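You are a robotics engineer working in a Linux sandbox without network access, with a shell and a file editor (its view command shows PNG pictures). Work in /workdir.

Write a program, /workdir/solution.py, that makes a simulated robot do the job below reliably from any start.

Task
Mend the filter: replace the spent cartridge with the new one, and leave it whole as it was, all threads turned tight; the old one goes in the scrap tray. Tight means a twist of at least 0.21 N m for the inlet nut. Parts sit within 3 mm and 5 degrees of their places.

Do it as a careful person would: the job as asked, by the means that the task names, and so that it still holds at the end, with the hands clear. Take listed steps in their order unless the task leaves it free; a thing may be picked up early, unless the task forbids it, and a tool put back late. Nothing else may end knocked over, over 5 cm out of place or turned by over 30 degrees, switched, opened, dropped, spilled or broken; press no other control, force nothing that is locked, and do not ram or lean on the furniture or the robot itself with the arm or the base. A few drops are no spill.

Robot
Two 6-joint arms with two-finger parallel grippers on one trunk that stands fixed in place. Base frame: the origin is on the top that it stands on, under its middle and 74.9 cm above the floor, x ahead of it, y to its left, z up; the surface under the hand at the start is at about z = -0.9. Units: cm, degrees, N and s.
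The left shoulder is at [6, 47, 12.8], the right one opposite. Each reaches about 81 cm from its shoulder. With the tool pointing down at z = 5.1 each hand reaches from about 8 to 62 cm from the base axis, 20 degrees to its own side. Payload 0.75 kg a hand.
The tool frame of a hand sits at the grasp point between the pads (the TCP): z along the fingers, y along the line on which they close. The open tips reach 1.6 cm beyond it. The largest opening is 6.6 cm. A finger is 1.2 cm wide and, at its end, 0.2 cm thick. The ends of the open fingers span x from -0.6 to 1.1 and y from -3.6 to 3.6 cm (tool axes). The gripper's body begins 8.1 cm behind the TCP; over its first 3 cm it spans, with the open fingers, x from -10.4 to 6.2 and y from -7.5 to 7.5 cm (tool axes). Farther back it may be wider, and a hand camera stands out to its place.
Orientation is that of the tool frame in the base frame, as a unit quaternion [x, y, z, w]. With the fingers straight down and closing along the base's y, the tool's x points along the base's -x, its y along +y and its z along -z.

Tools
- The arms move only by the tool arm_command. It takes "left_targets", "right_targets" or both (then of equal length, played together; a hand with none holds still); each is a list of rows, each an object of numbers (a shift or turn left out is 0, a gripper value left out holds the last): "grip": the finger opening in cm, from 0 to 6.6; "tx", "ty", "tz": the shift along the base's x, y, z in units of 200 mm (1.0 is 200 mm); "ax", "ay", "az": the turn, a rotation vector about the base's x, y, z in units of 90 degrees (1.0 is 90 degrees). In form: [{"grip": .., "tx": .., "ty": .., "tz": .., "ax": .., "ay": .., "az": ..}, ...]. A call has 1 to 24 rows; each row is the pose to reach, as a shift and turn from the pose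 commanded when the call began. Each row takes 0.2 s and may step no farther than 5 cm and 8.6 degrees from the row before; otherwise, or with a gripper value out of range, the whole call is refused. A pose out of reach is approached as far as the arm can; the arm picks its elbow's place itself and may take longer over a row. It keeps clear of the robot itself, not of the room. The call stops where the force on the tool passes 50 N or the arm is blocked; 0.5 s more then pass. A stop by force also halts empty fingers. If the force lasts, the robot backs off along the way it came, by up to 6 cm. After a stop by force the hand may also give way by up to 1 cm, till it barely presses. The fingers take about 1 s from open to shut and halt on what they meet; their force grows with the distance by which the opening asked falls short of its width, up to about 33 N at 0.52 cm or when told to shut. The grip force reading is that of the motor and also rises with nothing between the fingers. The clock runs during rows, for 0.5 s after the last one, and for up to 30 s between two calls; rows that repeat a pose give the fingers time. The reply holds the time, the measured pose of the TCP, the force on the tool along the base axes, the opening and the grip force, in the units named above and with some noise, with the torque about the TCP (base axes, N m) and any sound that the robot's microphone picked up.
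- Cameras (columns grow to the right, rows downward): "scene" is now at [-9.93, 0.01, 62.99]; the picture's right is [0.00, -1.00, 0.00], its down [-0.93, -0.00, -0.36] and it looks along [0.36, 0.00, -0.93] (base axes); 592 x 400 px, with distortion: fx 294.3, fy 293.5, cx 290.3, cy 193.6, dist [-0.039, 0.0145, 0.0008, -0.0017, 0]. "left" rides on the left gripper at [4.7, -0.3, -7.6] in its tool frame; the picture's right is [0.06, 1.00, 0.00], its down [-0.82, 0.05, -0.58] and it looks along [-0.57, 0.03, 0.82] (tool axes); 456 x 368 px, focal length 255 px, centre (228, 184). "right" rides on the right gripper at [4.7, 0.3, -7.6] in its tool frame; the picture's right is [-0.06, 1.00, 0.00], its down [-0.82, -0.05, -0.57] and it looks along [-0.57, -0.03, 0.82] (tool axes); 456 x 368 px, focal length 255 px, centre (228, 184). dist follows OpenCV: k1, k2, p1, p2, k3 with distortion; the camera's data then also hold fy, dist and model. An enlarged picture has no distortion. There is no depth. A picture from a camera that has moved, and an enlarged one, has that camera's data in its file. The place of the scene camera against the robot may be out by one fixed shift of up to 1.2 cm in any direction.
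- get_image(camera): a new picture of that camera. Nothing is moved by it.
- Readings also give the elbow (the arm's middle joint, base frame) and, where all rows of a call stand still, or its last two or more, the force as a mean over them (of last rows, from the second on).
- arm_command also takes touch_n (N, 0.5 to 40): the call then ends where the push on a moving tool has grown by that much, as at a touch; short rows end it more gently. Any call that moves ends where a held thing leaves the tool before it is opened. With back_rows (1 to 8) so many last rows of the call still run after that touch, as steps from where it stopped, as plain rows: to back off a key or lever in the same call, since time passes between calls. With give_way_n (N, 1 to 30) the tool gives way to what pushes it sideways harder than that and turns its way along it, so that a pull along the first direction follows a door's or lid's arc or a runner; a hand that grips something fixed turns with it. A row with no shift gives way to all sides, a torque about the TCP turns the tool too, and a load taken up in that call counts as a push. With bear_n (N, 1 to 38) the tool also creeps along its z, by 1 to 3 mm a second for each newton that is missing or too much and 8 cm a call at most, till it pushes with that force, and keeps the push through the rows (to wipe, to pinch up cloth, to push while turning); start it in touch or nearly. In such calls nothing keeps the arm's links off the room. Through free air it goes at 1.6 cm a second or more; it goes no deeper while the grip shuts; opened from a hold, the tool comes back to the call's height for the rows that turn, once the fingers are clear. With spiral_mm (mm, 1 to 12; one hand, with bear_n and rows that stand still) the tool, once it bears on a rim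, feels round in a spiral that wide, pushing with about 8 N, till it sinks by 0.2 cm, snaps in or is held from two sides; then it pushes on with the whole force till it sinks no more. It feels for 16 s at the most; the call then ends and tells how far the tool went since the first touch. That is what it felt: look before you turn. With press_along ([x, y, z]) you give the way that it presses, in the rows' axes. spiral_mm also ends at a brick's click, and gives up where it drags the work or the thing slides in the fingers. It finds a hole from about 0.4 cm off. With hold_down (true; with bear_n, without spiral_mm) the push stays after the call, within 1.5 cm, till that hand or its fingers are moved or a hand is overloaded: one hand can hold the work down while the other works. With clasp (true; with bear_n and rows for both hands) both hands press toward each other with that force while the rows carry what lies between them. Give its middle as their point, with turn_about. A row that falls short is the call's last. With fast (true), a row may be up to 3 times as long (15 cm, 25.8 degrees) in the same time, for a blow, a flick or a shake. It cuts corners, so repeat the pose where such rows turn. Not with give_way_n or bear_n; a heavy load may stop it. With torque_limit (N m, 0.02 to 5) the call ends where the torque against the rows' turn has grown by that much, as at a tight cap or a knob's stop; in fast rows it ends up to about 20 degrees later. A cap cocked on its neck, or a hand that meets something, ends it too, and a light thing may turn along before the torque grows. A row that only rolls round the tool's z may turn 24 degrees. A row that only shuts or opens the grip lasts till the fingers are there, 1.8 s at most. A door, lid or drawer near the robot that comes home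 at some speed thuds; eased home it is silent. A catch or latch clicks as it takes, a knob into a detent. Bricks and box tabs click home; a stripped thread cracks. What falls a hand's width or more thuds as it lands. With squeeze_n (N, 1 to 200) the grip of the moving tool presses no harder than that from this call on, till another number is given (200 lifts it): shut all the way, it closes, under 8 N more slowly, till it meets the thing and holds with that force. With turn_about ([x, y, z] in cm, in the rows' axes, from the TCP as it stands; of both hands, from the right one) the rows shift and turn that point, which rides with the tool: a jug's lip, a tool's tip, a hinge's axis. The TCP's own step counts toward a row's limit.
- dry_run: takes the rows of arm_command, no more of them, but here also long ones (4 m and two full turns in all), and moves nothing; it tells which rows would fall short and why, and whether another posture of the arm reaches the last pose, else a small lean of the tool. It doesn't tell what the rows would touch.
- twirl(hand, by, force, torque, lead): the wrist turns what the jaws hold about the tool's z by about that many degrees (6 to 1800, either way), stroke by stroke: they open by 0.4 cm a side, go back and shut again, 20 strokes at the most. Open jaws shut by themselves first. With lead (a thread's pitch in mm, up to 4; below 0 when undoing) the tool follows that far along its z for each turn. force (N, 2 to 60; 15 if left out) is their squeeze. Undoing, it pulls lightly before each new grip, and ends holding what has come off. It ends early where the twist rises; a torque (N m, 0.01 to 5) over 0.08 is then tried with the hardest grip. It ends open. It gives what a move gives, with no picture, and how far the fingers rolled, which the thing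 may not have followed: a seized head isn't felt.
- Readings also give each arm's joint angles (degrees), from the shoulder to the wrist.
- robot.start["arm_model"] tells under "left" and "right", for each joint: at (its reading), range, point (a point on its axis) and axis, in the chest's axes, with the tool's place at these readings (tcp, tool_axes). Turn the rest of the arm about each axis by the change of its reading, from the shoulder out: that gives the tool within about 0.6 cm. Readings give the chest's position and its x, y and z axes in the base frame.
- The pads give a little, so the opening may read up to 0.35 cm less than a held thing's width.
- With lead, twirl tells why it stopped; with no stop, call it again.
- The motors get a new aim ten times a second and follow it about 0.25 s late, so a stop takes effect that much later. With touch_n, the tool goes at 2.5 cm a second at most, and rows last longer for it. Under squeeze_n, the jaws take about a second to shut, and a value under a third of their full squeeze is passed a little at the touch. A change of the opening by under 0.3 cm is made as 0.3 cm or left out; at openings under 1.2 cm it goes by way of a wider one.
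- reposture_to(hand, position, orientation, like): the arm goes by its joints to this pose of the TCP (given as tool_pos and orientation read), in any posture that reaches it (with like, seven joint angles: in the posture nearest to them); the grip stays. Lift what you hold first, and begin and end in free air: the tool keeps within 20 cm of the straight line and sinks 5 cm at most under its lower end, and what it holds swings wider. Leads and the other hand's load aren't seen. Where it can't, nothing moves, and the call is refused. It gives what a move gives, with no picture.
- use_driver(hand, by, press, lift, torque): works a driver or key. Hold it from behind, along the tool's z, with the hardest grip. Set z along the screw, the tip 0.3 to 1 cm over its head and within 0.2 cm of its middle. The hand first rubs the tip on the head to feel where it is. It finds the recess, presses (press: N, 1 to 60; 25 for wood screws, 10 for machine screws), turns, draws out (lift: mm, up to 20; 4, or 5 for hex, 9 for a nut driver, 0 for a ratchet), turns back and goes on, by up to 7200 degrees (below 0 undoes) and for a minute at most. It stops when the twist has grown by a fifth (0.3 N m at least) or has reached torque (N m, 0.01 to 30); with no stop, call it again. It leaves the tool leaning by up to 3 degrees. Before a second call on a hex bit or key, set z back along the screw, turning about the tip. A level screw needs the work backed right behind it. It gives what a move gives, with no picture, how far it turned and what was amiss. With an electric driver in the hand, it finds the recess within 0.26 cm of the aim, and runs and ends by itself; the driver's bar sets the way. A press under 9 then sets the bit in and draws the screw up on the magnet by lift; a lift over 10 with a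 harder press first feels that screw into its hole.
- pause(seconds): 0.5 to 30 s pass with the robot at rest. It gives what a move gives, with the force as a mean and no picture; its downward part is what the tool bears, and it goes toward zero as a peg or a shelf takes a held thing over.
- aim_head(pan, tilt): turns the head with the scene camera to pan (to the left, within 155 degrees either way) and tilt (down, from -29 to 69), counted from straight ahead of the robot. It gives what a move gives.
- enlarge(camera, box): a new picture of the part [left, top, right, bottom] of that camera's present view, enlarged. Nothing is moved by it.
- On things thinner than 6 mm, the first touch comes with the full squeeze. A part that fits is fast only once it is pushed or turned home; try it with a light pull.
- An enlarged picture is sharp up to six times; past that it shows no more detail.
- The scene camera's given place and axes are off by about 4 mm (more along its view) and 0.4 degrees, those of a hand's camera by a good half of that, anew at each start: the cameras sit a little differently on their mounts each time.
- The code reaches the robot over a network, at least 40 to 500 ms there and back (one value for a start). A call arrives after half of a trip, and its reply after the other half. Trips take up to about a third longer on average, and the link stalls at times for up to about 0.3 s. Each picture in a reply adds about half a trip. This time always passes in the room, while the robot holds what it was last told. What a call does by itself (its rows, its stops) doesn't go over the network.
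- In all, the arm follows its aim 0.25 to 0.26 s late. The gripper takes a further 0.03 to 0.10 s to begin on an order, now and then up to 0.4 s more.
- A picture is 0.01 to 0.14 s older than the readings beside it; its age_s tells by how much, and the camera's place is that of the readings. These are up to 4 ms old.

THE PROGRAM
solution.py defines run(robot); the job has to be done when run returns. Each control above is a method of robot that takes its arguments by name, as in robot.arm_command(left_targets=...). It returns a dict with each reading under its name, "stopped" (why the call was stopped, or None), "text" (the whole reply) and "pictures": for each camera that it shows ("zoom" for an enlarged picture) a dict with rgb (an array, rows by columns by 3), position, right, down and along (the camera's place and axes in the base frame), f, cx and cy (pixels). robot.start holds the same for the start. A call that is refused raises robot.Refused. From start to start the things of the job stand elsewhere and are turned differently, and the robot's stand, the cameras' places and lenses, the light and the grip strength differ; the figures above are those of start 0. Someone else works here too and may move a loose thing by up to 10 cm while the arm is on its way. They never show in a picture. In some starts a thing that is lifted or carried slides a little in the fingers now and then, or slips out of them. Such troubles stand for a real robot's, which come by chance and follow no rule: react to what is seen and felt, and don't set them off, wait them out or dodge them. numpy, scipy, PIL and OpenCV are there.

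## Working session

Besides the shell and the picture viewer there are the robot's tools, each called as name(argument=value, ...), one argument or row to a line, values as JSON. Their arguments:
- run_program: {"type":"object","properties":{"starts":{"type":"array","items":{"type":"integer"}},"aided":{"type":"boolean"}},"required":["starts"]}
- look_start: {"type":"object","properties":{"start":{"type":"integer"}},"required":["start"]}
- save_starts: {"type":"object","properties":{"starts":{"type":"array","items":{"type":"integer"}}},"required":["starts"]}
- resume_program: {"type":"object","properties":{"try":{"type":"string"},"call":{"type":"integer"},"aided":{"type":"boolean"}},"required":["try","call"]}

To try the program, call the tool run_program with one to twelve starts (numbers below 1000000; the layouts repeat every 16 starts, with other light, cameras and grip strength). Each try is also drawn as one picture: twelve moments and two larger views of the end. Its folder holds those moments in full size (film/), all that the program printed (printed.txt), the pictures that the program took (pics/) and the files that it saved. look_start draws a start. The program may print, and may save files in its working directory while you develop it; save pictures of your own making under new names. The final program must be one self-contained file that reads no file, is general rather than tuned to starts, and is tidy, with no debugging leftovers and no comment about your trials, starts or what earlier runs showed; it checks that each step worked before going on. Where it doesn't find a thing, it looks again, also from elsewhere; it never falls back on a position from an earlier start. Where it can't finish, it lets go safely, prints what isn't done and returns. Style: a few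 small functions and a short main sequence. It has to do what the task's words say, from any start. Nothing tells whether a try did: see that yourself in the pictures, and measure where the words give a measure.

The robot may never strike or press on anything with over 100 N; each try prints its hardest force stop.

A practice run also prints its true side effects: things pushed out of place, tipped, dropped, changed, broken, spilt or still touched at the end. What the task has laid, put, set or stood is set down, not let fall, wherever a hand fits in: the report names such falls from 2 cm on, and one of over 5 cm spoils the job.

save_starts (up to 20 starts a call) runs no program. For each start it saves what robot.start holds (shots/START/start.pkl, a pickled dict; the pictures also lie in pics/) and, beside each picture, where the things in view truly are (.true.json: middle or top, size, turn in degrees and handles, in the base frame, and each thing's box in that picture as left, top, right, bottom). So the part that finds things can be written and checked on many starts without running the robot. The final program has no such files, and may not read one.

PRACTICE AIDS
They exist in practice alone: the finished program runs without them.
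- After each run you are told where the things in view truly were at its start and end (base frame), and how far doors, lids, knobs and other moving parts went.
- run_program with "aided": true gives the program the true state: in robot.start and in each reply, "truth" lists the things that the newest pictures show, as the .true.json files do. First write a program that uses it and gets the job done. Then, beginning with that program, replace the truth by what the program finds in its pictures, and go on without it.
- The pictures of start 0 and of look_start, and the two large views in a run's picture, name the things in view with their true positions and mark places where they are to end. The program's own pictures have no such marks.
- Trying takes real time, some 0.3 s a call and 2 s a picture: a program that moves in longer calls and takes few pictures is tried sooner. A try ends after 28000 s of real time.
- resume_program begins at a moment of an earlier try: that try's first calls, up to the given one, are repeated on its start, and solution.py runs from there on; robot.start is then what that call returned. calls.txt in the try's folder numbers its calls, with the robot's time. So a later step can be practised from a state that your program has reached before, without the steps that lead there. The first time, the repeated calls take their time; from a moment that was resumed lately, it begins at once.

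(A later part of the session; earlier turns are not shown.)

```bash
cd /workdir; sed -n 480,900p solution.py
```

```text
        foot, into, half = edges(trials)
        page = np.stack([np.cross(UP, into), 0.65 * into + 1.26 * UP], 1) * half[:, None, None]
        shades = np.array([scene.sample(paper, foot[:, None] + (outline[:, :2] + step * outline[:, 2:]) @ page)
                           for step in (0.025, 0.07, 0.14, -0.025, -0.07, -0.14)])
        contrast = np.clip(shades[:3] - shades[3:], -0.05, 0.25).mean((0, 2))
        return contrast + scene.sample(ink, foot[:, None] + inside @ page).mean(1)

    return [value[0] for value in edges(search(score, 4000, [0.05, 0.1, 0.15, 0.3])[0][None])]


def find_tray(picture, table):
    """Middle of the tray's floor, its axes and half its width; None if it does not show whole."""
    red, green, blue = cv2.GaussianBlur(picture.rgb, (0, 0), 0.7).transpose(2, 0, 1)
    labels, count = ndimage.label((red > 2.1 * green + 8) & (red > 1.8 * blue))
    if not count:
        return None
    pixels = np.argwhere(labels == 1 + np.argmax(np.bincount(labels.ravel())[1:]))[:, ::-1]
    middle, size, angle = cv2.minAreaRect(picture.points(pixels, table + 3)[:, :2].astype(np.float32))
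    return (np.r_[middle, table + 0.4], turn(UP * angle), max(size) / 2) if min(size) > 10.5 else None


def newcomers(before, scene, height, rod):
    """Places at this height where something shows beside the rod that was not there before, the largest first."""
    old, new = (np.sqrt(cv2.GaussianBlur(picture.rgb, (0, 0), 0.8) + 4) for picture in (before, scene))
    near = np.ones((3, 3))
    change = norm(np.maximum(np.maximum(new - cv2.dilate(old, near), cv2.erode(old, near) - new), 0))
    sharp = norm(cv2.morphologyEx(new, cv2.MORPH_GRADIENT, near))
    ends = scene.pixels(np.array([rod + UP, rod - 9 * UP])).astype(int).tolist()
    cv2.line(change, *ends, 0, int(5.5 * scene.focal[0] / norm(rod - scene.place)))
    blobs = ndimage.binary_closing((change > 1) & (sharp > 2), iterations=4)
    _, _, sizes, pixels = cv2.connectedComponentsWithStats(blobs.astype(np.uint8))
    places = scene.points(pixels, height)
    return [places[i] for i in np.argsort(-sizes[:, 4]) if i and sizes[i, 4] > 30 and norm(places[i]) < 55]


def bare_table(scene, table):
    """Places on the table, 2 cm apart, and how far it is bare round each; what is off its colour counts half."""
    line = np.arange(-40, 40, 0.5)
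    cells = np.stack(np.meshgrid(line, line, [table], indexing="ij"), -1)[:, :, 0]
    light = np.log(scene.sample(cv2.GaussianBlur(scene.rgb, (0, 0), 2), cells) + 15)
    tint = light - 0.85 * light.mean(-1, keepdims=True)
    slope = norm(np.concatenate(np.gradient(tint, axis=(0, 1)), -1))
    middle = (np.abs(cells[..., 0] - 5) < 9) & (np.abs(cells[..., 1]) < 33)
    unlike = norm(tint - np.median(tint[middle], 0))
    plain = (slope < 0.012 + np.percentile(slope[middle], 20)) & (unlike < 0.2)
    labels, _ = ndimage.label(ndimage.binary_opening(plain, iterations=2))
    bare = np.isin(labels, labels[middle & (labels > 0)])
    likely, sure = (ndimage.distance_transform_edt(mask)[::4, ::4] * 0.5 for mask in (bare, bare & (unlike < 0.1)))
    return cells[::4, ::4][likely > 2.4], (np.minimum(likely, 8) + sure)[likely > 2.4] / 2


# ---------------------------------------------------------------- the room

HAND = np.array([[0, 6.2, -9.2, 1.9], [0, -6.2, -9.2, 1.9], [0, 3.3, -9.2, 2.2], [0, -3.3, -9.2, 2.2],
                 [0, 0, -10.5, 2.6], [5.1, 0, -8.3, 1.4], [-8.6, 0, -11.8, 3], [-5, 0, -13, 2.2],
                 [0, 0, -13, 3.4], [0, 0, -17, 3.6], [0, 0, -20.5, 3.8]])     # balls: x, y, z, radius
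FINGER = np.array([[0, 0.2, 1, 0.7], [0, 0.6, -1.5, 1.3], [1, 1, -5.3, 1.8], [-1, 1, -5.3, 1.8]])
TRUNK = [(0, 0, 5.4, 5.5), (0, 0, 4.0, 8.6), (6, 47, 9, 15), (6, -47, 9, 15)]      # posts: x, y, radius, top
BLOCK = 2.4                   # height of the block that the filter stands on
WRIST, BONE = 20.0, 30.3      # lengths from the TCP to the wrist, and of the upper arm and forearm


class Part:
    """A round part: the circles [radius, height] that show from its top and from its base, its size and place."""

    def __init__(self, name, rims, base, radius, height, level, depth, slack, tilts=(0,), colour=None):
        self.name, self.colour = name, colour
        self.model = np.array(rims), np.array(base), radius, height, level     # level: of its top in the filter
        self.depth, self.tilts = depth, tilts     # how far under its top the TCP goes, and at which tilts
        self.slack = slack                        # how far it may slide in the fingers
        self.top = self.origin = self.seat = None     # where its top is, was last taken from, and belongs
        self.resize(1.03)

    def resize(self, scale):
        self.scale = scale
        self.rims, self.base, self.radius, self.height, self.level = (value * scale for value in self.model)

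    def ends(self, top, axis=UP):
        """The middles of its highest and its lowest circle."""
        return np.array([top, top + self.rims[:, 1].min() * axis])


class Room:
    """What stands on the table, and how well a hand keeps clear of it."""

    def __init__(self, parts):
        self.parts = parts
        self.table = -0.5      # roughly, till it is measured
        self.rod = self.leaflet = self.tray = self.bare = None

    def on_rod(self, top):
        return top is not None and norm(top[:2] - self.rod[:2]) < 1.5 and top[2] > self.table + 6

    def in_tray(self, top):
        return self.tray is not None and np.abs((top - self.tray[0]) @ self.tray[1][:, :2]).max() < self.tray[2] - 1.5

    def others(self, part):
        """The round tops that could be mistaken for the part's."""
        tops = [other.top for other in self.parts if other is not part and other.top is not None]
        return tops + ([] if self.rod is None else [np.r_[self.rod[:2], self.table + 5]])

    def around(self, top):
        """The things that a hand has to come close to in order to hold a part here."""
        if self.on_rod(top):
            return ["filter"] + [part for part in self.parts if self.on_rod(part.top)]
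        return ["tray"] if self.in_tray(top) else []

    def headroom(self, place):
        """The height from which the fingertips may go sideways here."""
        return self.rod[2] + 1.5 if norm(place[:2] - self.rod[:2]) < 4 else self.table

    def rise(self, part, top):
        """How far a part has to be lifted from here to be free."""
        return self.rod[2] - top[2] + part.height + 2.5 if self.on_rod(top) else 5

    def distance(self, points, skip=()):
        """How far the points are from everything but the table and the things to skip."""
        posts = list(TRUNK)
        posts += [(*part.top[:2], part.radius, part.top[2]) for part in self.parts
                  if part.top is not None and part not in skip]
        if "filter" not in skip:
            posts += [(*self.rod[:2], radius, top) for radius, top in
                      ((5.8, self.table + BLOCK), (2.7, self.table + 5), (0.6, self.rod[2]))]
        x, y, z = np.moveaxis(points, -1, 0)
        gaps = [np.hypot((x - 0.5) * 0.949 + (z - 9) * 0.315, y) - 1.8]      # the mast
        for px, py, radius, top in posts:
            out, over = np.hypot(x - px, y - py) - radius, z - top
            gaps.append(np.where((out > 0) & (over > 0), np.hypot(out, over), np.maximum(out, over)))
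        foot, into, half = self.leaflet
        deep, high = (points - foot) @ into, z - self.table
        gaps.append(np.max([0.32 * high - 0.947 * deep, deep - 21, high - 28.5,
                            np.abs((points - foot) @ np.cross(UP, into)) - half - 1], 0) - 0.5)
        if self.tray is not None and "tray" not in skip:
            middle, axes, half = self.tray
            gaps.append(np.maximum(np.abs((points - middle) @ axes[:, :2]).max(-1) - half, high - 3.8))
        return np.min(gaps, 0)

    def clearance(self, arm, poses, skip=(), width=OPEN):
        """How far the arm keeps from the things and from the ends of its reach, at each pose."""
        finger = FINGER + [0, width / 2, 0, 0]
        balls = np.vstack([HAND, finger, finger * [1, -1, 1, 1]])
        R = arm.axes_at(poses)
        points = poses[:, None, :3] + balls[:, :3] @ R.transpose(0, 2, 1)
        wrist = poses[:, :3] - WRIST * R[:, :, 2]
        span = wrist - arm.shoulder
        length = norm(span)[:, None]
        lift = UP - span * span[:, 2:] / length ** 2
        elbow = span / 2 + lift / norm(lift)[:, None] * np.sqrt(np.maximum(BONE ** 2 - length ** 2 / 4, 0))
        ahead, left = (span - elbow) / BONE, np.cross(UP, span) / norm(span[:, :2])[:, None]
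        straight, aside, down = ((way * R[:, :, 2]).sum(-1) for way in (ahead, left, np.cross(left, ahead)))
        bend = np.degrees(np.arctan2(np.hypot(aside, np.maximum(down, 0)), straight))      # a bend upward is no use
        forearm = np.stack([wrist + (elbow - span) * share for share in (0.2, 0.4, 0.6)], 1)
        gaps = self.distance(np.hstack([points, forearm]), skip) - np.r_[balls[:, 3], 4.7, 3.6, 3.3]
        outward = (elbow * span / norm(span[:, :2])[:, None])[:, :2].sum(-1)
        return np.min([gaps.min(-1), (points[..., 2] - balls[:, 3]).min(-1) - self.table + 3,
                       2 * (59.5 - length[:, 0]), length[:, 0] - 18, outward + 15,
                       (bend - 12) / 4, (122 - bend) / 2], 0) - arm.caution

    def route(self, arm, goal):
        """Poses that lead the hand, with the part that it holds, clear of everything to the goal."""
        start, load = arm.pose, arm.load
        hang = load.height + arm.held[0][2] if load else TIP

        def corners(trials):
            poses = np.tile([start, start, goal, goal], (len(trials), 1, 1))
            poses[:, 1:3, :3] += trials.reshape(-1, 2, 3) * [14, 14, 12] + [0, 0, 8]
            return poses

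        def gaps(paths):
            shares = np.linspace(0, 1, 8)[:, None]
            poses = (paths[:, :-1, None] * (1 - shares) + paths[:, 1:, None] * shares).reshape(-1, 6)
            gap = np.minimum(self.clearance(arm, poses, (), arm.width), poses[:, 2] - hang - self.table)
            if load:
                body = poses[:, None, :3] + np.linspace(0.7 * load.radius - hang, 0, 3)[:, None] * UP
                gap = np.minimum(gap, self.distance(body).min(-1) - 1.1 * load.radius)
            return gap.reshape(len(paths), -1)

        def score(trials, _):
            paths = corners(trials)
            return -norm(np.diff(paths[..., :3], axis=1)).sum(-1) - 3 * (np.maximum(3 - gaps(paths), 0) ** 2).sum(-1)

        straight = gaps(np.linspace(start, goal, 4)[None])[0]
        ends = min(straight[0], straight[-1])
        if straight.min() > (2.5 if norm(goal[:3] - start[:3]) > 8 else min(2.5, ends - 0.3)):
            return [goal]
        path = corners(search(score, 400, [0.3] * 6, 7)[0][None])
        if gaps(path).min() < min(ends - 0.5, 0.2):
            raise Missed(f"the {arm.name} hand has no free way to {np.round(goal[:3], 1)}")
        return list(path[0, 1:])

    def holds(self, arm, part, tops, tilts=None, rolls=None):
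        """For each tilt and each place of the part's top, the best pose to hold and lift it there, and its cost."""
        tilts, rolls = tilts or part.tilts, np.array(rolls or range(-150, 151, 15 if len(tops) == 1 else 30))
        poses = np.zeros((len(tilts), len(tops), len(rolls), 6))
        poses[..., :3], poses[..., 3] = (np.array(tops) - part.depth * UP)[:, None], rolls
        poses[..., 4] = np.reshape(tilts, (-1, 1, 1))
        rise, skip = (self.rise(part, tops[0]), self.around(tops[0])) if len(tops) == 1 else (5, [])
        gap = np.min([self.clearance(arm, poses.reshape(-1, 6) + height * RISE, [part, *skip], 2 * part.radius + 1.5)
                      for height in np.linspace(0, rise, int(rise / 4) + 1)], 0).reshape(poses.shape[:3])
        cost = np.maximum(3.5 - gap, 0) ** 2 + 30 * np.maximum(0.8 - gap, 0)
        cost += (rolls / 70) ** 2 + (poses[..., 4] / 15) ** 2
        cost[(gap < -0.3) | (np.abs(rolls) > 150)] = np.inf
        return np.take_along_axis(poses, cost.argmin(2)[..., None, None], 2)[:, :, 0], cost.min(2)

    def spots(self, part, avoid=None):
        """Where the part's top could be with the part set aside, and how crowded or far each of these places is."""
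        places, space = self.bare
        gap, away = self.distance(places + UP, [part]) - part.radius, norm((places - self.rod)[:, :2])
        cost = np.maximum(7 - gap, 0) ** 2 / 4 + np.maximum(8 - space, 0) ** 2 / 6
        cost += away / 10 + np.maximum(16 - away, 0) / 2
        if avoid is not None:
            cost += 8 * np.maximum(11 - norm((places - avoid)[:, :2]), 0)
        good = (gap > 1.5) & (away < 36)
        return np.c_[places[good, :2], np.full(good.sum(), self.table + part.height)], cost[good]


# ---------------------------------------------------------------- the job

# The parts' shapes as circles (radius, height); their common scale is measured.
SPIGOT = [(0.99, -0.075), (0.913, 0), (0.67, 0), (0.595, -0.075)]      # the nut from above
BORE = [(1.45, 0), (0.55, 0), (1.46, -1.5)]                            # and from below
DOME = [(0.62, 0), (2.5, -0.53), (2.53, -8.9)]                         # the housing from above
MOUTH = [(2.53, 0), (2.3, 0), (2.5, -8.4)]                             # and from below
DISC = [(2.1, -0.05), (1.85, 0), (0.87, 0), (0.6, 0)]                  # the face of a ring or a cartridge
PILE, CUP, DRUM = (DISC + [(2.1, -height)] for height in (3.9, 1.9, 3.55))
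ROD = 13.9       # height of the filter's rod over the table
SEEN = 0.45      # the least score of a part's circles in a picture that shows it
STANDS = 0.78    # the same for a part on the table, which shows whole and may be upside down
CAUGHT = 0.45    # a part that rests this far over its seat has caught on something
TIGHT = 0.45     # N m of twist for the nut, as read with the wrist's friction
SPREAD = np.array([1.0, 0.4, 0.4, 2.5, 2.5, 2.5, 0.2, 0.2, 0.2, 0.2, 0.2, 0.2])   # of an arm's errors
ASIDE, TRAY, FILTER = "set aside", "put in the scrap tray", "fitted to the filter"


class Job:
    """The steps of the job, and what is known about the things."""

    def __init__(self, robot):
        self.robot, self.random = robot, np.random.default_rng(0)
        self.arms = [Arm(robot, "left"), Arm(robot, "right")]
        self.nut = Part("inlet nut", SPIGOT, BORE, 1.5, 2.42, 15.35, 0.45, 0.35, colour=yellowness)
        self.housing = Part("housing", DOME, MOUTH, 2.53, 8.9, 12.85, 1.7, 1.2)
        self.pile = Part("pile of rings", PILE, PILE, 2.1, 3.9, 12.2, 1.8, 0.35)
        self.cup = Part("bead cup", CUP, CUP, 2.1, 1.9, 10.2, -0.1, 0.35)      # the lowest ring of the pile
        self.spent = Part("spent cartridge", DRUM, DRUM, 2.1, 3.55, 8.3, 0.9, None, (0, 12, 24))
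        self.new = Part("new cartridge", DRUM, DRUM, 2.1, 3.55, 8.3, 0.9, 0.8, (0, 12, 24), blueness)
        self.room = Room([self.nut, self.housing, self.pile, self.spent, self.new])
        self.shift = np.zeros(3)      # of the scene camera from its given place
        self.worker = None            # the arm that works on the filter

    # ---- finding things

    def scene(self, pan=0):
        """A picture of the scene camera, with the hands out of its way."""
        self.clear_away()
        self.robot.aim_head(pan=pan, tilt=69)
        return Picture(self.robot.get_image(camera="scene")["pictures"]["scene"], shift=self.shift)

    def sightings(self, near):
        """Pictures from more and more places: from the head first, then from the hands over this place."""
        for pan in (0, 60, -60):
            yield self.scene(pan)
        for arm in sorted(self.arms, key=lambda arm: not arm.calibrated) if self.worker else []:
            self.clear_away()
            for pose in self.views(arm, np.r_[near[:2], self.room.table + 13], 4):
                self.go(arm, pose)
                yield Picture(self.robot.get_image(camera=arm.name)["pictures"][arm.name], arm)

    def seek(self, name, near, find):
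        """Looks from one place after another till a picture shows the thing."""
        if not any(find(picture) for picture in self.sightings(near)):
            raise Trouble(f"the {name} is nowhere to be seen")

    def spot(self, picture, part, height, least=STANDS):
        """The part's top as this picture's camera sees it: where it was, near there, or where its colour is."""
        room, guesses = self.room, []
        if part.top is not None:
            guesses += [(part.top, 1.2), (np.r_[part.top[:2], height], 11)]
        if part.colour:
            pixels = peaks(cv2.GaussianBlur(part.colour(picture.rgb), (0, 0), 4), 3)
            guesses += [(guess, 2.5) for guess in picture.points(pixels, height)] if len(pixels) else []
        for guess, reach in guesses:
            zoom = picture.enlarge(self.robot, guess[None], reach + 3.5)
            alike = [top for top in room.others(part) if not (room.on_rod(top) and room.on_rod(guess))]
            top, _, quality = fit_rims(zoom, part.rims, guess, reach, 0.045 * norm(guess - zoom.place), ignore=alike)
            if guess is part.top and room.on_rod(guess) and quality > least:
                return top
            apart = not self.worker or room.distance(picture.level(top, height), [part, "tray"]) > -0.5
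            if apart and quality > STANDS:
                return top
        return None

    def locate(self, picture, part, least=STANDS):
        """Updates the part's place if the picture shows it elsewhere; tells whether it shows it at all."""
        height = self.room.table + part.height
        top = self.spot(picture, part, height, least)
        if top is None:
            return False
        if self.room.on_rod(top):
            part.top = np.r_[self.room.rod[:2], max(top[2], part.seat[2])]
        elif part.top is None or norm(picture.level(top, part.top[2]) - part.top) > 0.9:
            part.top = picture.level(top, height)
        return True

    def locate_tray(self, picture):
        tray = find_tray(picture, self.room.table)
        self.room.tray = tray or self.room.tray
        return tray is not None

    def survey(self):
        """Finds the tray and the loose parts anew; gives the picture."""
        scene = self.scene()
        self.locate_tray(scene)
        for part in self.room.parts:
            if not self.room.on_rod(part.top) and all(arm.load is not part for arm in self.arms):
                self.locate(scene, part)
        return scene

    def chart(self, nut_top, scale):
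        """Sets out the room from the place and the size of the nut on the whole filter."""
        room, scene = self.room, self.scene()
        for part in room.parts:
            part.resize(scale)
        room.table = nut_top[2] - self.nut.level
        room.rod = np.r_[nut_top[:2], room.table + ROD * scale]
        for part in room.parts:
            part.seat = np.r_[nut_top[:2], room.table + part.level]
            part.top = None if part is self.new else part.seat
        room.leaflet, room.bare = find_leaflet(scene, room.table), bare_table(scene, room.table)
        self.locate_tray(scene)

    def locate_filter(self, scene):
        """Finds the filter by its nut, and calibrates the nearer arm and the scene camera on it."""
        nut, height = self.nut, self.room.table + self.nut.level
        seen = self.spot(scene, nut, height)
        if seen is None:
            return False
        self.chart(scene.level(seen, height), nut.scale)
        arm = min(self.arms, key=lambda arm: norm(arm.shoulder - seen))
        try:
            scale = self.calibrate(arm, nut, 0.8)
        except Missed:
            return False
        self.worker, self.shift = arm, nut.top - scene.place - (seen - scene.place) * scale / nut.scale
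        self.chart(nut.top, scale)
        return True

    def views(self, arm, point, count, least_tilt=-18):
        """Free poses, as unlike as can be and the farthest first, from which the hand camera sees the point."""
        views = self.random.uniform([-3, -1.5, 4, -100, least_tilt, -16], [0, 1.5, 11, 100, 36, 16], (1500, 6))
        poses = np.column_stack([np.tile(point, (len(views), 1)), views[:, 3:]])
        poses[:, :3] -= (arm.axes_at(poses) @ views[:, :3, None])[..., 0]
        gap = self.room.clearance(arm, poses)
        free = gap > np.clip(np.sort(gap)[-100], 1, 3)
        if free.sum() < count:
            return []
        marks, poses = views[free] * [3, 3, 4, 0.3, 1, 1], poses[free]
        chosen = [np.argmin(norm(marks - [0, 0, 44, 0, 0, 0]))]
        while len(chosen) < count:
            chosen.append(norm(marks[:, None] - marks[chosen]).min(1).argmax())
        return poses[chosen[:1] + sorted(chosen[1:], key=lambda index: -marks[index, 2])]

    def calibrate(self, arm, part, doubt):
        """Finds the arm's errors and the part's place from many views of its top; gives the part's scale."""
        guess, values, pictures, seen = part.top, np.r_[arm.errors, part.top, part.scale], [], []

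        def measure(picture, reach):
            top, _, quality = fit_rims(picture, part.model[0] * values[15], values[12:15], reach, reach)
            return (top - picture.place) @ picture.axes / values[15], quality

        def misses(values):
            for picture in pictures:
                picture.calibrate(values[:12])
            thought = np.array([(values[12:15] - picture.place) @ picture.axes for picture in pictures])
            scales = norm(thought) / norm(np.array(seen))
            grown = (guess[2] - self.room.table) * (values[15] / part.scale - 1) * UP
            return np.r_[(thought / scales[:, None] - seen).ravel() / 0.015, (scales / values[15] - 1) / 0.005,
                         values[:12] / SPREAD, (values[12:15] - guess - grown) / doubt,
                         (values[15] - part.scale) / 0.04]

        for number, pose in enumerate(self.views(arm, guess, 12)):
            if number > 2 * len(pictures) + 1:
                break
            self.go(arm, pose)
            reach = 3.2 if len(pictures) < 4 else 1.5
            picture = arm.snap(part.ends(values[12:15]), part.rims[:, 0].max() + reach)
            sight, quality = measure(picture, reach)
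            if quality > SEEN:
                pictures.append(picture)
                seen.append(sight)
                values = least_squares(misses, values, loss="soft_l1", f_scale=3).x
                arm.adopt(values[:12])
        if len(pictures) >= 8:
            seen[:] = [measure(picture, 0.4)[0] for picture in pictures]
            values = least_squares(misses, values, loss="cauchy", f_scale=3).x
            if np.sort(norm(misses(values)[:3 * len(seen)].reshape(-1, 3)))[7] < 4:
                arm.adopt(values[:12])
                part.top, arm.calibrated = values[12:15], True
                return values[15]
        arm.adopt(np.zeros(12))
        raise Missed(f"the views of the {part.name} do not agree")

    def look(self, arm, part, reach=1.2, depth=0.8):
        """Finds the part's top with the hand camera."""
        picture, guesses = arm.snap(part.ends(part.top), part.rims[:, 0].max() + reach + 0.3), [part.top]
        if part is self.pile and self.room.on_rod(part.top):
            guesses.append(self.room.rod + UP)      # its upper rings lie loose, and may stay on the rod's tip
        fits = [fit_rims(picture, part.rims, guess, reach, depth) for guess in guesses]
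        top, _, quality = max(fits, key=lambda fit: fit[2])
        if quality < (SEEN if self.room.on_rod(top) else STANDS):
            raise Missed(f"the {part.name} is not where it was")
        part.top = top

    def look_in_hand(self, arm):
        """Finds how the held part sits in the fingers; tells how far it has slid out since the last look."""
        part, (place, R) = arm.load, arm.frame()
        top, axis = arm.held_top(), R @ arm.held[1]
        picture = arm.snap(part.ends(top, axis), part.rims[:, 0].max() + 1.2)
        fits = [fit_rims(picture, part.rims, top - slide * axis, reach, 1.5 * reach, tilt, axis)
                for slide, reach, tilt in ((0, 0.7, 6), (1.4, 1.2, 12))]
        now, axis_now, quality = max(fits, key=lambda fit: fit[2])
```

```bash
cd /workdir; sed -n 900,1320p solution.py
```

```text
        now, axis_now, quality = max(fits, key=lambda fit: fit[2])
        if quality < SEEN:
            return np.inf
        arm.held = (now - place) @ R, axis_now @ R
        return (top - now) @ axis

    # ---- taking and putting

    def go(self, arm, pose, *onward):
        """Takes the hand on a free way to the pose, and straight on through any further poses."""
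        arm.move(*self.room.route(arm, pose), *onward, step=2 if arm.load else 3)

    def clear_away(self, but=None):
        for arm in self.arms:
            if arm is not but and norm(arm.pose[:3] - arm.home[:3]) > 5:
                self.go(arm, arm.home)

    def sweep(self, arm, pose, skip):
        """The widest range of rolls that is free at this pose."""
        rolls = np.arange(-150, 151, 10.0)
        poses = np.tile(pose, (len(rolls), 1))
        poses[:, 3] = rolls
        gap = self.room.clearance(arm, poses, skip, 5)
        short, long = (ndimage.minimum_filter1d(gap, count, mode="constant").max() for count in (5, 12))
        labels, _ = ndimage.label(gap >= min(short, np.clip(long, 1.5, 2.7)))
        free = rolls[labels == 1 + np.bincount(labels)[1:].argmax()]
        return free[0], free[-1]

    def close_on(self, arm, part, axis=UP, width=None):
        """Shuts the fingers and checks by their opening that they hold the part."""
        place, R = arm.frame()
        arm.grip(0)
        if abs(arm.width + 0.15 - (width or 2 * part.radius)) > 0.5:
            raise Missed(f"the fingers did not close on the {part.name}")
        arm.held = (part.top - place) @ R, axis @ R

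    def take(self, arm, part, pose):
        """Comes down on the part, takes it and lifts it free."""
        room = self.room
        self.clear_away(but=arm)
        if not arm.calibrated:
            self.calibrate(arm, part, 0.4)
        screwed = part is self.nut and room.on_rod(part.top)
        if screwed:
            start, end = self.sweep(arm, pose, room.around(part.top))
            pose[3] = start
        above = part.depth + TIP + 2.5
        self.go(arm, pose + max(above, room.headroom(pose) + TIP - pose[2]) * RISE, pose + above * RISE)
        self.look(arm, part)
        pose = np.r_[part.top - part.depth * UP, pose[3:]]
        if screwed and part.top[2] > part.seat[2] + 0.3:
            pose[3] += 25      # room to turn it in a little, as a nut may jam at the very end of its thread
        if part is self.pile and 1.3 < part.top[2] - part.seat[2] < part.height:
            pose[2] = part.top[2] - self.cup.depth      # rings on the rod's tip: the fingers must not reach past them
        arm.move(pose + (above - 1) * RISE, pose, step=1.5)
        arm.settle(0.06 if screwed else 0.15)
        self.close_on(arm, part)
        if screwed:
            self.unscrew(arm, start, end)
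        self.lift(arm, part)

    def lift(self, arm, part):
        """Lifts the part a little and then free; puts it down again if it has slid in the fingers."""
        pose, part.origin = arm.pose, part.top
        arm.load, part.top = part, None
        arm.move(pose + 3 * RISE, step=0.6)
        if not part.slack or self.look_in_hand(arm) < part.slack:
            return arm.move(pose + self.room.rise(part, part.origin) * RISE, step=1)
        if part is self.pile and not self.room.on_rod(part.origin):
            arm.move(pose + 5 * RISE, step=1)
            self.empty_hands()
        else:
            arm.move(pose + 2.6 * RISE, free=False)
            arm.lower(pose[2])
            arm.grip(2 * part.radius + 1.4)
            arm.load, part.top = None, part.origin
        raise Missed(f"the {part.name} slid in the fingers")

    def release(self, arm, part):
        """Lets go, draws back and checks that the part stands there."""
        part.top, arm.load = arm.held_top(), None
        arm.grip(2 * part.radius + 1.4)
        arm.draw_up(part.top[2] + 2.5)
        arm.grip(OPEN)
        self.look(arm, part)
        arm.draw_up(self.room.headroom(arm.pose))

    def set_down(self, arm, put):
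        """Stands the held part on the table or in the tray."""
        part = arm.load
        top = put[:3] + part.depth * UP
        self.go(arm, arm.pose_for(top + 5 * UP, put[3]))
        unsure = self.look_in_hand(arm) == np.inf
        pose = arm.pose_for(top, put[3])
        above = pose + (4.2 if unsure or self.room.in_tray(top) else 1) * RISE
        arm.move(above + 0.6 * RISE, above, step=1.5)
        highest = pose[2] + (3 if unsure else 1.5)
        if not any(arm.lower(pose[2] - 4) and arm.height() < highest for _ in range(2)):      # a joint may stick once
            raise Missed(f"the {part.name} did not come to stand where it should")
        self.release(arm, part)
        if part is self.pile:
            self.check_pile(part, self.cup)

    def check_pile(self, pile, cup):
        """Sees by its height whether the pile is whole; a cup that it has lost becomes a part of its own."""
        missing = self.room.table + pile.height - pile.top[2]
        cup.resize(pile.scale)
        if abs(missing - cup.height) < 0.6:
            pile.rims[-1, 1] += cup.height
            pile.height, pile.depth = pile.height - cup.height, cup.depth
            cup.origin, cup.seat = pile.origin - pile.height * UP, pile.seat - pile.height * UP
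            self.room.parts.append(cup)
            raise Missed(f"the {pile.name} has lost the {cup.name}")
        if missing > 1:
            raise Trouble("a ring of the pile is lost")

    def thread(self, arm, roll, deep):
        """Lowers the held part over the rod till its top rests this deep, feeling round where it catches."""
        part, rod = arm.load, self.room.rod
        back = (arm.shoulder - rod) * [1, 1, 0]
        self.go(arm, arm.pose_for(rod + 4 * back / norm(back) + (part.height + 2.5) * UP, roll))
        if self.look_in_hand(arm) > (part.slack if part is self.pile else part.height):
            self.empty_hands()
            raise Missed(f"the {part.name} does not sit right in the fingers")
        meets = self.pile.top[2] if part is self.housing else rod[2]
        pose = arm.pose_for(np.r_[rod[:2], meets + part.height + 1.4], roll)
        arm.move(arm.pose_for(rod + (part.height + 2) * UP, roll), pose, step=1)
        arm.settle()
        for _ in range(3):      # steps in free air, from which the arm learns how it lags on the way down
            arm.move(arm.pose - 0.25 * RISE)
        tries = 0
        while tries < 20 and arm.lower(arm.pose_for(part.seat, roll)[2] - 1):
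            if tries % 4 == 1 and arm.held_top()[2] > deep:
                self.look_in_hand(arm)
                pose = arm.pose_for(np.r_[rod[:2], arm.held_top()[2] + 0.6], roll)
            if arm.held_top()[2] < deep:
                return
            if not tries or arm.height() < pose[2] - 1.1:
                pose, tries = np.r_[pose[:2], arm.height() + 0.6, pose[3:]], 0
            tries += 1
            lag = np.clip((arm.pose - arm.where())[:3], -0.3, 0.3) * [0.8, 0.8, 0]
            beside = pose + np.r_[spiral(tries) + lag, 0, 0, 0]
            arm.move(arm.pose + 0.5 * RISE, free=False)
            arm.move(beside + 0.2 * RISE, beside - 0.1 * RISE, free=False)
        raise Missed(f"the {part.name} does not go down to its place")

    def fit(self, arm, roll):
        """Puts the held part in its place in the filter."""
        part, room = arm.load, self.room
        if part is self.nut:
            end, roll = self.sweep(arm, arm.pose_for(part.seat, 0), room.around(part.seat))
            self.thread(arm, roll, room.rod[2] + part.height + 0.8)
            self.engage(arm, roll)
            self.screw(arm, roll, end)
        else:
            self.thread(arm, roll, part.seat[2] + (CAUGHT if part is self.housing else 1.2))
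        self.release(arm, part)
        if part.top[2] > part.seat[2] + CAUGHT:
            raise Missed(f"the {part.name} stands too high in the filter")
        if part is self.pile and (part.top - part.seat)[2] < (self.new.top - self.new.seat)[2] - 0.55:
            raise Trouble("a ring of the pile is lost")

    # ---- a part that has fallen

    def inspect(self, part, place):
        """Top and axis of the part, standing or lying, if two like looks or one clear one show it near here."""
        room, fits = self.room, []
        arm = min(self.arms, key=lambda arm: (not arm.calibrated, norm(arm.shoulder - place)))
        foot, step = np.r_[place[:2], room.table], BLOCK * (norm((place - room.rod)[:2]) < 8)
        guess, part.top = part.top, foot + (step + part.height) * UP
        for pose in self.views(arm, place, 12, 12):
            self.go(arm, pose)
            picture = arm.snap(place[None], part.height / 2 + 4)
            top, axis, quality = fit_fallen(picture, part, foot, step, room.others(part))
            if quality > 1.35 * SEEN:
                if any(norm(top - fit[1]) < 0.5 and axis @ fit[2] > 0.97 for fit in fits):
                    return top, axis
                fits.append((quality, top, axis))
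        quality, *best = max(fits, key=lambda fit: fit[0], default=[0])
        if quality > 2 * SEEN:
            return best
        part.top = guess
        return None

    def find_fallen(self, part, before):
        """Inspects whatever is new on the table since the picture from before."""
        places = newcomers(before, self.scene(), self.room.table + part.radius, self.room.rod)[:3]
        finds = (self.inspect(part, place) for place in places if self.room.distance(place, [part, "tray"]) > -1)
        return next(filter(None, finds), None)

    def turns(self, arm, part, top, axis):
        """Ways to give a fallen part a quarter turn, or to move a part to where there is room, with their costs."""
        room, lies, upright = self.room, abs(axis[2]) < 0.7, axis[2] > 0.7
        middle, yaw = top - (part.depth + 0.9) * axis, np.degrees(np.arctan2(axis[1], axis[0]))
        spots, crowding = room.spots(part)
        nexts, later = room.holds(self.worker if upright else arm, part, spots, [0 if upright else 50])
        next_roll = nexts[0, (later[0] + crowding).argmin(), 3]
        ways = [(side, tilt, tilt) for side in range(0, 360, 90 if part.height < OPEN - 2 else 180)
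                for tilt in (-25, 0, 25, 45) if lies or side == 180]
        for side, first, last in ways if upright else ways + [(180, 50, -40), (0, -40, 50)]:
            roll = (yaw + side - arm.heading(middle) + 180) % 360 - 180
            picks, cost = room.holds(arm, part, [middle + (part.depth + 0.8) * UP], [first], [roll] if lies else None)
            rolls = [(next_roll + side) % 360 - 180] if lies and first == last else None
            puts, costs = room.holds(arm, part, spots, [last], rolls)
            costs = cost[0] + costs[0] + crowding + (20 + np.minimum(later[0], 60)) * (first == last)
            pick, put = picks[0, 0], puts[0, costs.argmin()]
            pick[:3] = middle - 1.2 * arm.axes_at(pick)[:, 2]
            rest = part.height - part.depth - 0.9 if upright or lies and first != last else part.radius
            put[2] = room.table + rest + 1.2 * np.cos(np.radians(last))
            cost = costs.min() + 40 * arm.caution * self.random.random()      # after a stop, other ways get a chance
            yield cost, arm, pick, put, top, axis, part.height if side % 180 else 2 * part.radius

    def rescue(self, part, top, axis):
        """Takes a fallen or hemmed-in part with a slanted hand, and sets it down, if need be at another slant."""
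        ends = [(top, axis)]
        if part in (self.new, self.spent) and axis[2] < 0.7:      # a cartridge is alike at both ends
            ends.append((top - part.height * axis, -axis))
        options = [way for arm in self.arms if arm.calibrated for end in ends for way in self.turns(arm, part, *end)]
        cost, arm, pick, put, top, axis, width = min(options, key=lambda option: option[0])
        if cost == np.inf:
            raise Trouble(f"no hand can get at the {part.name}")
        above = (part.height / 2 + 4) * RISE
        self.clear_away(but=arm)
        self.go(arm, pick + above)
        arm.move(pick, step=1.5)
        arm.settle(0.15)
        part.top = top
        self.close_on(arm, part, axis, width)
        arm.load, part.top = part, None
        arm.move(pick + above, step=1)
        self.go(arm, put + above)
        arm.move(put + 1.5 * RISE, step=1.5)
        arm.lower(put[2] - 1)
        self.release(arm, part)

    # ---- the nut

    def regrip(self, arm, roll):
        """Lets go of the nut, rolls back and takes it anew at the height where it now is."""
        nut = self.nut
        nut.top, arm.load = arm.held_top(), None
        arm.ease()
        arm.grip(2 * nut.radius + 2)
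        arm.roll(roll, 22)
        self.look(arm, nut, 0.5, 0.6)
        arm.move(np.r_[self.room.rod[:2], nut.top[2] - nut.depth, roll, 0, 0])
        arm.settle()
        self.close_on(arm, nut)

    def unscrew(self, arm, start, end):
        """Undoes the nut stroke by stroke, till it follows a light pull."""
        arm.roll(start)
        for _ in range(int(4000 / (end - start))):
            arm.roll(end)
            if arm.pull():
                return
            self.regrip(arm, start)
        raise Missed("the nut does not come off")

    def engage(self, arm, roll):
        """Turns the nut a little on the rod's tip, here and there, till the thread holds it against a light pull."""
        top = middle = np.r_[self.room.rod[:2], arm.held_top()[2]]
        for tries in range(16):
            self.nut.top, arm.load = top, None
            arm.move(arm.pose_for(top - 0.25 * UP, roll), arm.pose_for(top - 0.25 * UP, roll - 35), free=False)
            if not arm.pull():
                return
            self.nut.top, arm.load, top = None, self.nut, middle + spiral(tries)
            self.look_in_hand(arm)
            arm.move(arm.pose_for(top + 0.8 * UP, roll))
            arm.settle()
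            arm.lower(arm.pose[2] - 1.5)
            top[2] = arm.held_top()[2]
        raise Missed("the nut does not take the thread")

    def screw(self, arm, start, end):
        """Turns the nut down stroke by stroke, and then tight in small steps."""
        self.regrip(arm, start)
        for _ in range(int(4500 / (start - end))):
            arm.move(arm.pose - 0.25 * RISE, free=False)
            free = True
            while free and arm.pose[3] > end:
                free = arm.roll(max(end, arm.pose[3] - 115), 5, torque_limit=0.22) and arm.twist < 0.25
            self.regrip(arm, start)
            twists = []
            while not free and len(twists) < 16 and max(twists, default=0) < TIGHT:
                arm.roll(arm.pose[3] - 2.5)
                twists.append(arm.twist)
            if twists and twists[-1] > 0.75 * TIGHT:
                return
        raise Missed("the nut does not get tight")

    # ---- planning

    def plan(self, part, goal):
        """The arm and its poses to take and to put the part, and whether that is the goal or a stop on the way."""
        room, options = self.room, []
        arms = self.arms if len(part.tilts) > 1 else [self.worker]
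        spots, crowding = room.spots(part)
        stops = {arm: room.holds(arm, part, spots) for arm in arms}
        ends, onward = {}, np.maximum(norm(spots - self.worker.shoulder) - norm(room.rod - self.worker.shoulder), 0) / 4
        if goal != ASIDE:
            top = part.seat if goal == FILTER else room.tray[0] + part.height * UP
            ends = {arm: room.holds(arm, part, [top]) for arm in (arms if goal == TRAY else [self.worker])}
            onward = 5 + np.min([(stops[arm][1] + cost).min(0) for arm, (_, cost) in ends.items()], 0)
        for arm in arms:
            picks, first = room.holds(arm, part, [part.top])
            choices = [(stops[arm][0], stops[arm][1] + crowding + onward, goal == ASIDE)]
            for puts, cost, final in choices + ([(*ends[arm], True)] if arm in ends else []):
                tilt, index = np.unravel_index((first + cost).argmin(), cost.shape)
                options.append(((first + cost).min(), arm, picks[tilt, 0], puts[tilt, index], final))
        best = min(options, key=lambda option: option[0])
        if best[0] < np.inf:
            return best[1:]
        if room.on_rod(part.top):
            raise Trouble(f"no hand can get at the {part.name}")
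        self.rescue(part, *self.inspect(part, part.top - part.height / 2 * UP) or (part.top, UP))
        raise Missed(f"the {part.name} was hemmed in")

    def back_off(self):
        """Raises the hands from where a step went amiss, and sees whether a part has left the fingers."""
        for arm in self.arms:
            part = arm.load
            if part and arm.width < 2 * part.radius - 1:
                top, arm.load = arm.held_top(), None
                part.top = part.seat if self.room.on_rod(top) else np.r_[top[:2], self.room.table + part.height]
            if arm.load:
                arm.move(arm.pose + max(self.room.rise(part, arm.held_top()), 0) * RISE, step=1)
            elif norm(arm.pose[:3] - arm.home[:3]) > 5:
                arm.grip(OPEN)
                with suppress(Missed):      # as far as it goes
                    arm.draw_up(np.clip(arm.pose[2] + 4.5, self.room.headroom(arm.pose), self.nut.seat[2] + 3.5))

    def empty_hands(self):
        """Sets aside what the hands hold; the pile away from where it may have left a ring."""
        for arm in self.arms:
            if arm.load:
                spots, crowding = self.room.spots(arm.load, self.pile.origin if arm.load is self.pile else None)
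                puts, cost = self.room.holds(arm, arm.load, spots, [arm.pose_for(spots[0], 0)[4]])
                self.set_down(arm, puts[0, (cost[0] + crowding).argmin()])

    def find(self, part, before):
        """Finds the part anew, and stands it up if it has fallen since the picture from before."""
        if self.locate(self.scene(), part):
            return
        fallen = self.find_fallen(part, before)
        if fallen and (fallen[1][2] > 0.7 or part is self.spent and self.room.in_tray(fallen[0])):
            part.top = fallen[0]
        elif fallen:
            self.rescue(part, *fallen)
        else:
            part.top = part.origin if part.top is None else part.top
            near = self.room.rod if part.top is None else part.top
            self.seek(part.name, near, lambda picture: self.locate(picture, part, SEEN))

    def arrived(self, part, goal):
        """Whether the part is at its goal without being carried there."""
        if goal == FILTER:
            return part is self.cup and self.room.on_rod(part.top)
        return self.room.in_tray(part.top) if goal == TRAY else not self.room.on_rod(part.top)

    def bring(self, part, goal, before=None):
        """Carries the part to its goal, and begins anew where that goes amiss."""
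        miss = None
        for arm in self.arms:
            arm.caution /= 2
        for _ in range(14):
            try:
                if miss:
                    self.back_off()
                scene = self.survey()
                before = before or scene
                self.empty_hands()
                if part is self.pile and self.cup in self.room.parts:
                    self.bring(self.cup, goal, before)
                if miss or part.top is None:
                    self.find(part, before)
                if goal == TRAY and self.room.tray is None:
                    self.seek("scrap tray", -self.room.rod, self.locate_tray)
                if self.arrived(part, goal):
                    return
                miss = None
                arm, pick, put, final = self.plan(part, goal)
                self.take(arm, part, pick)
                if final and goal == FILTER:
                    return self.fit(arm, put[3])
                self.set_down(arm, put)
                if final:
                    return
            except Missed as error:
                miss = error
        raise Trouble(miss or f"the {part.name} is out of reach")

    def give_up(self):
        """Sets down what the hands hold and takes them out of the way."""
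        for step in (self.back_off, self.empty_hands, self.clear_away):
            try:
                step()
            except (Trouble, self.robot.Refused) as trouble:
                print(f"While letting go, {trouble}.")


def run(robot):
    """Takes the filter apart, swaps the cartridge and builds it up again; the last step checks the tray."""
    job = Job(robot)
    steps = [(job.nut, ASIDE), (job.housing, ASIDE), (job.pile, ASIDE), (job.spent, TRAY), (job.new, FILTER),
             (job.pile, FILTER), (job.housing, FILTER), (job.nut, FILTER), (job.spent, TRAY)]
    try:
        for arm in job.arms:
            arm.start_out()
        job.seek("filter", None, job.locate_filter)
        while steps:
            job.bring(*steps[0])
            steps.pop(0)
        print("The filter is mended.")
    except (Trouble, robot.Refused) as trouble:
        left = "; ".join(f"{part.name} {goal}" for part, goal in steps[:-1] or steps)
        print(f"Stopped, as {trouble}. Not done: {left}.")
        job.give_up()
```

```bash
cd /workdir; sed -n 195,330p runs/075_start6010/calls.txt | paste - - - | column -t; ls dev dev/keep4; cat dev/final.sh
```

```text
dev:
a_base.py
b_arm.py
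brief.sh
build.sh
c_pic.py
cal.pkl
calls.py
cum.py
d_rim.py
devlog.py
e1.py
e2.py
e3.py
e4.py
e5.py
e6.py
e_scene.py
ed.py
f_room.py
fal.py
final.sh
final_v1.py
final_v2.py
final_v3.py
final_v4.py
fit1.py
fits.py
g_job.py
keep.py
keep1
keep2
keep3
keep4
kin.py
last.sh
lay.pkl
lay.py
lf.py
lib0.py
mast.py
mkres.py
mont.py
nq.sh
nv.sh
obs.pkl
off.py
old_b_arm.txt
old_g_job.txt
paper.py
proj.py
rel.py
rng.sh
sfm.py
sfm_007_start0.pkl
sfm_007_start11.pkl
sfm_007_start16.pkl
sfm_007_start2.pkl
slips.py
steps.sh
sum.sh
t1.py
t10.py
t11.py
t12.py
t13.py
t14.py
t15.py
t16.py
t17.py
t18.py
t19.py
t2.py
t20.py
t21.py
t22.py
t23.py
t24.py
t25.py
t26.py
t27.pkl
t27.py
t28.py
t29.py
t3.py
t30.pkl
t30.py
t31.py
t32.py
t33.py
t34.py
t4.py
t5.py
t6.py
t7.py
t8.py
t9.py
tr.py
x_drop.py
x_lay.py
x_nut.py
x_resume.py
x_scene.py
x_split.py

dev/keep4:
a_base.py
b_arm.py
c_pic.py
d_rim.py
e_scene.py
f_room.py
g_job.py
# the finished program: the parts without the notes
cd /workdir/dev && cat a_base.py b_arm.py c_pic.py d_rim.py e_scene.py f_room.py g_job.py | grep -v '^ *note(' | python3 -c "import sys;print(sys.stdin.read().rstrip())" > ../solution.py && python3 -m py_compile ../solution.py && rm -rf ../__pycache__ && grep -c note ../solution.py; wc -l ../solution.pybash: column: command not found
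```

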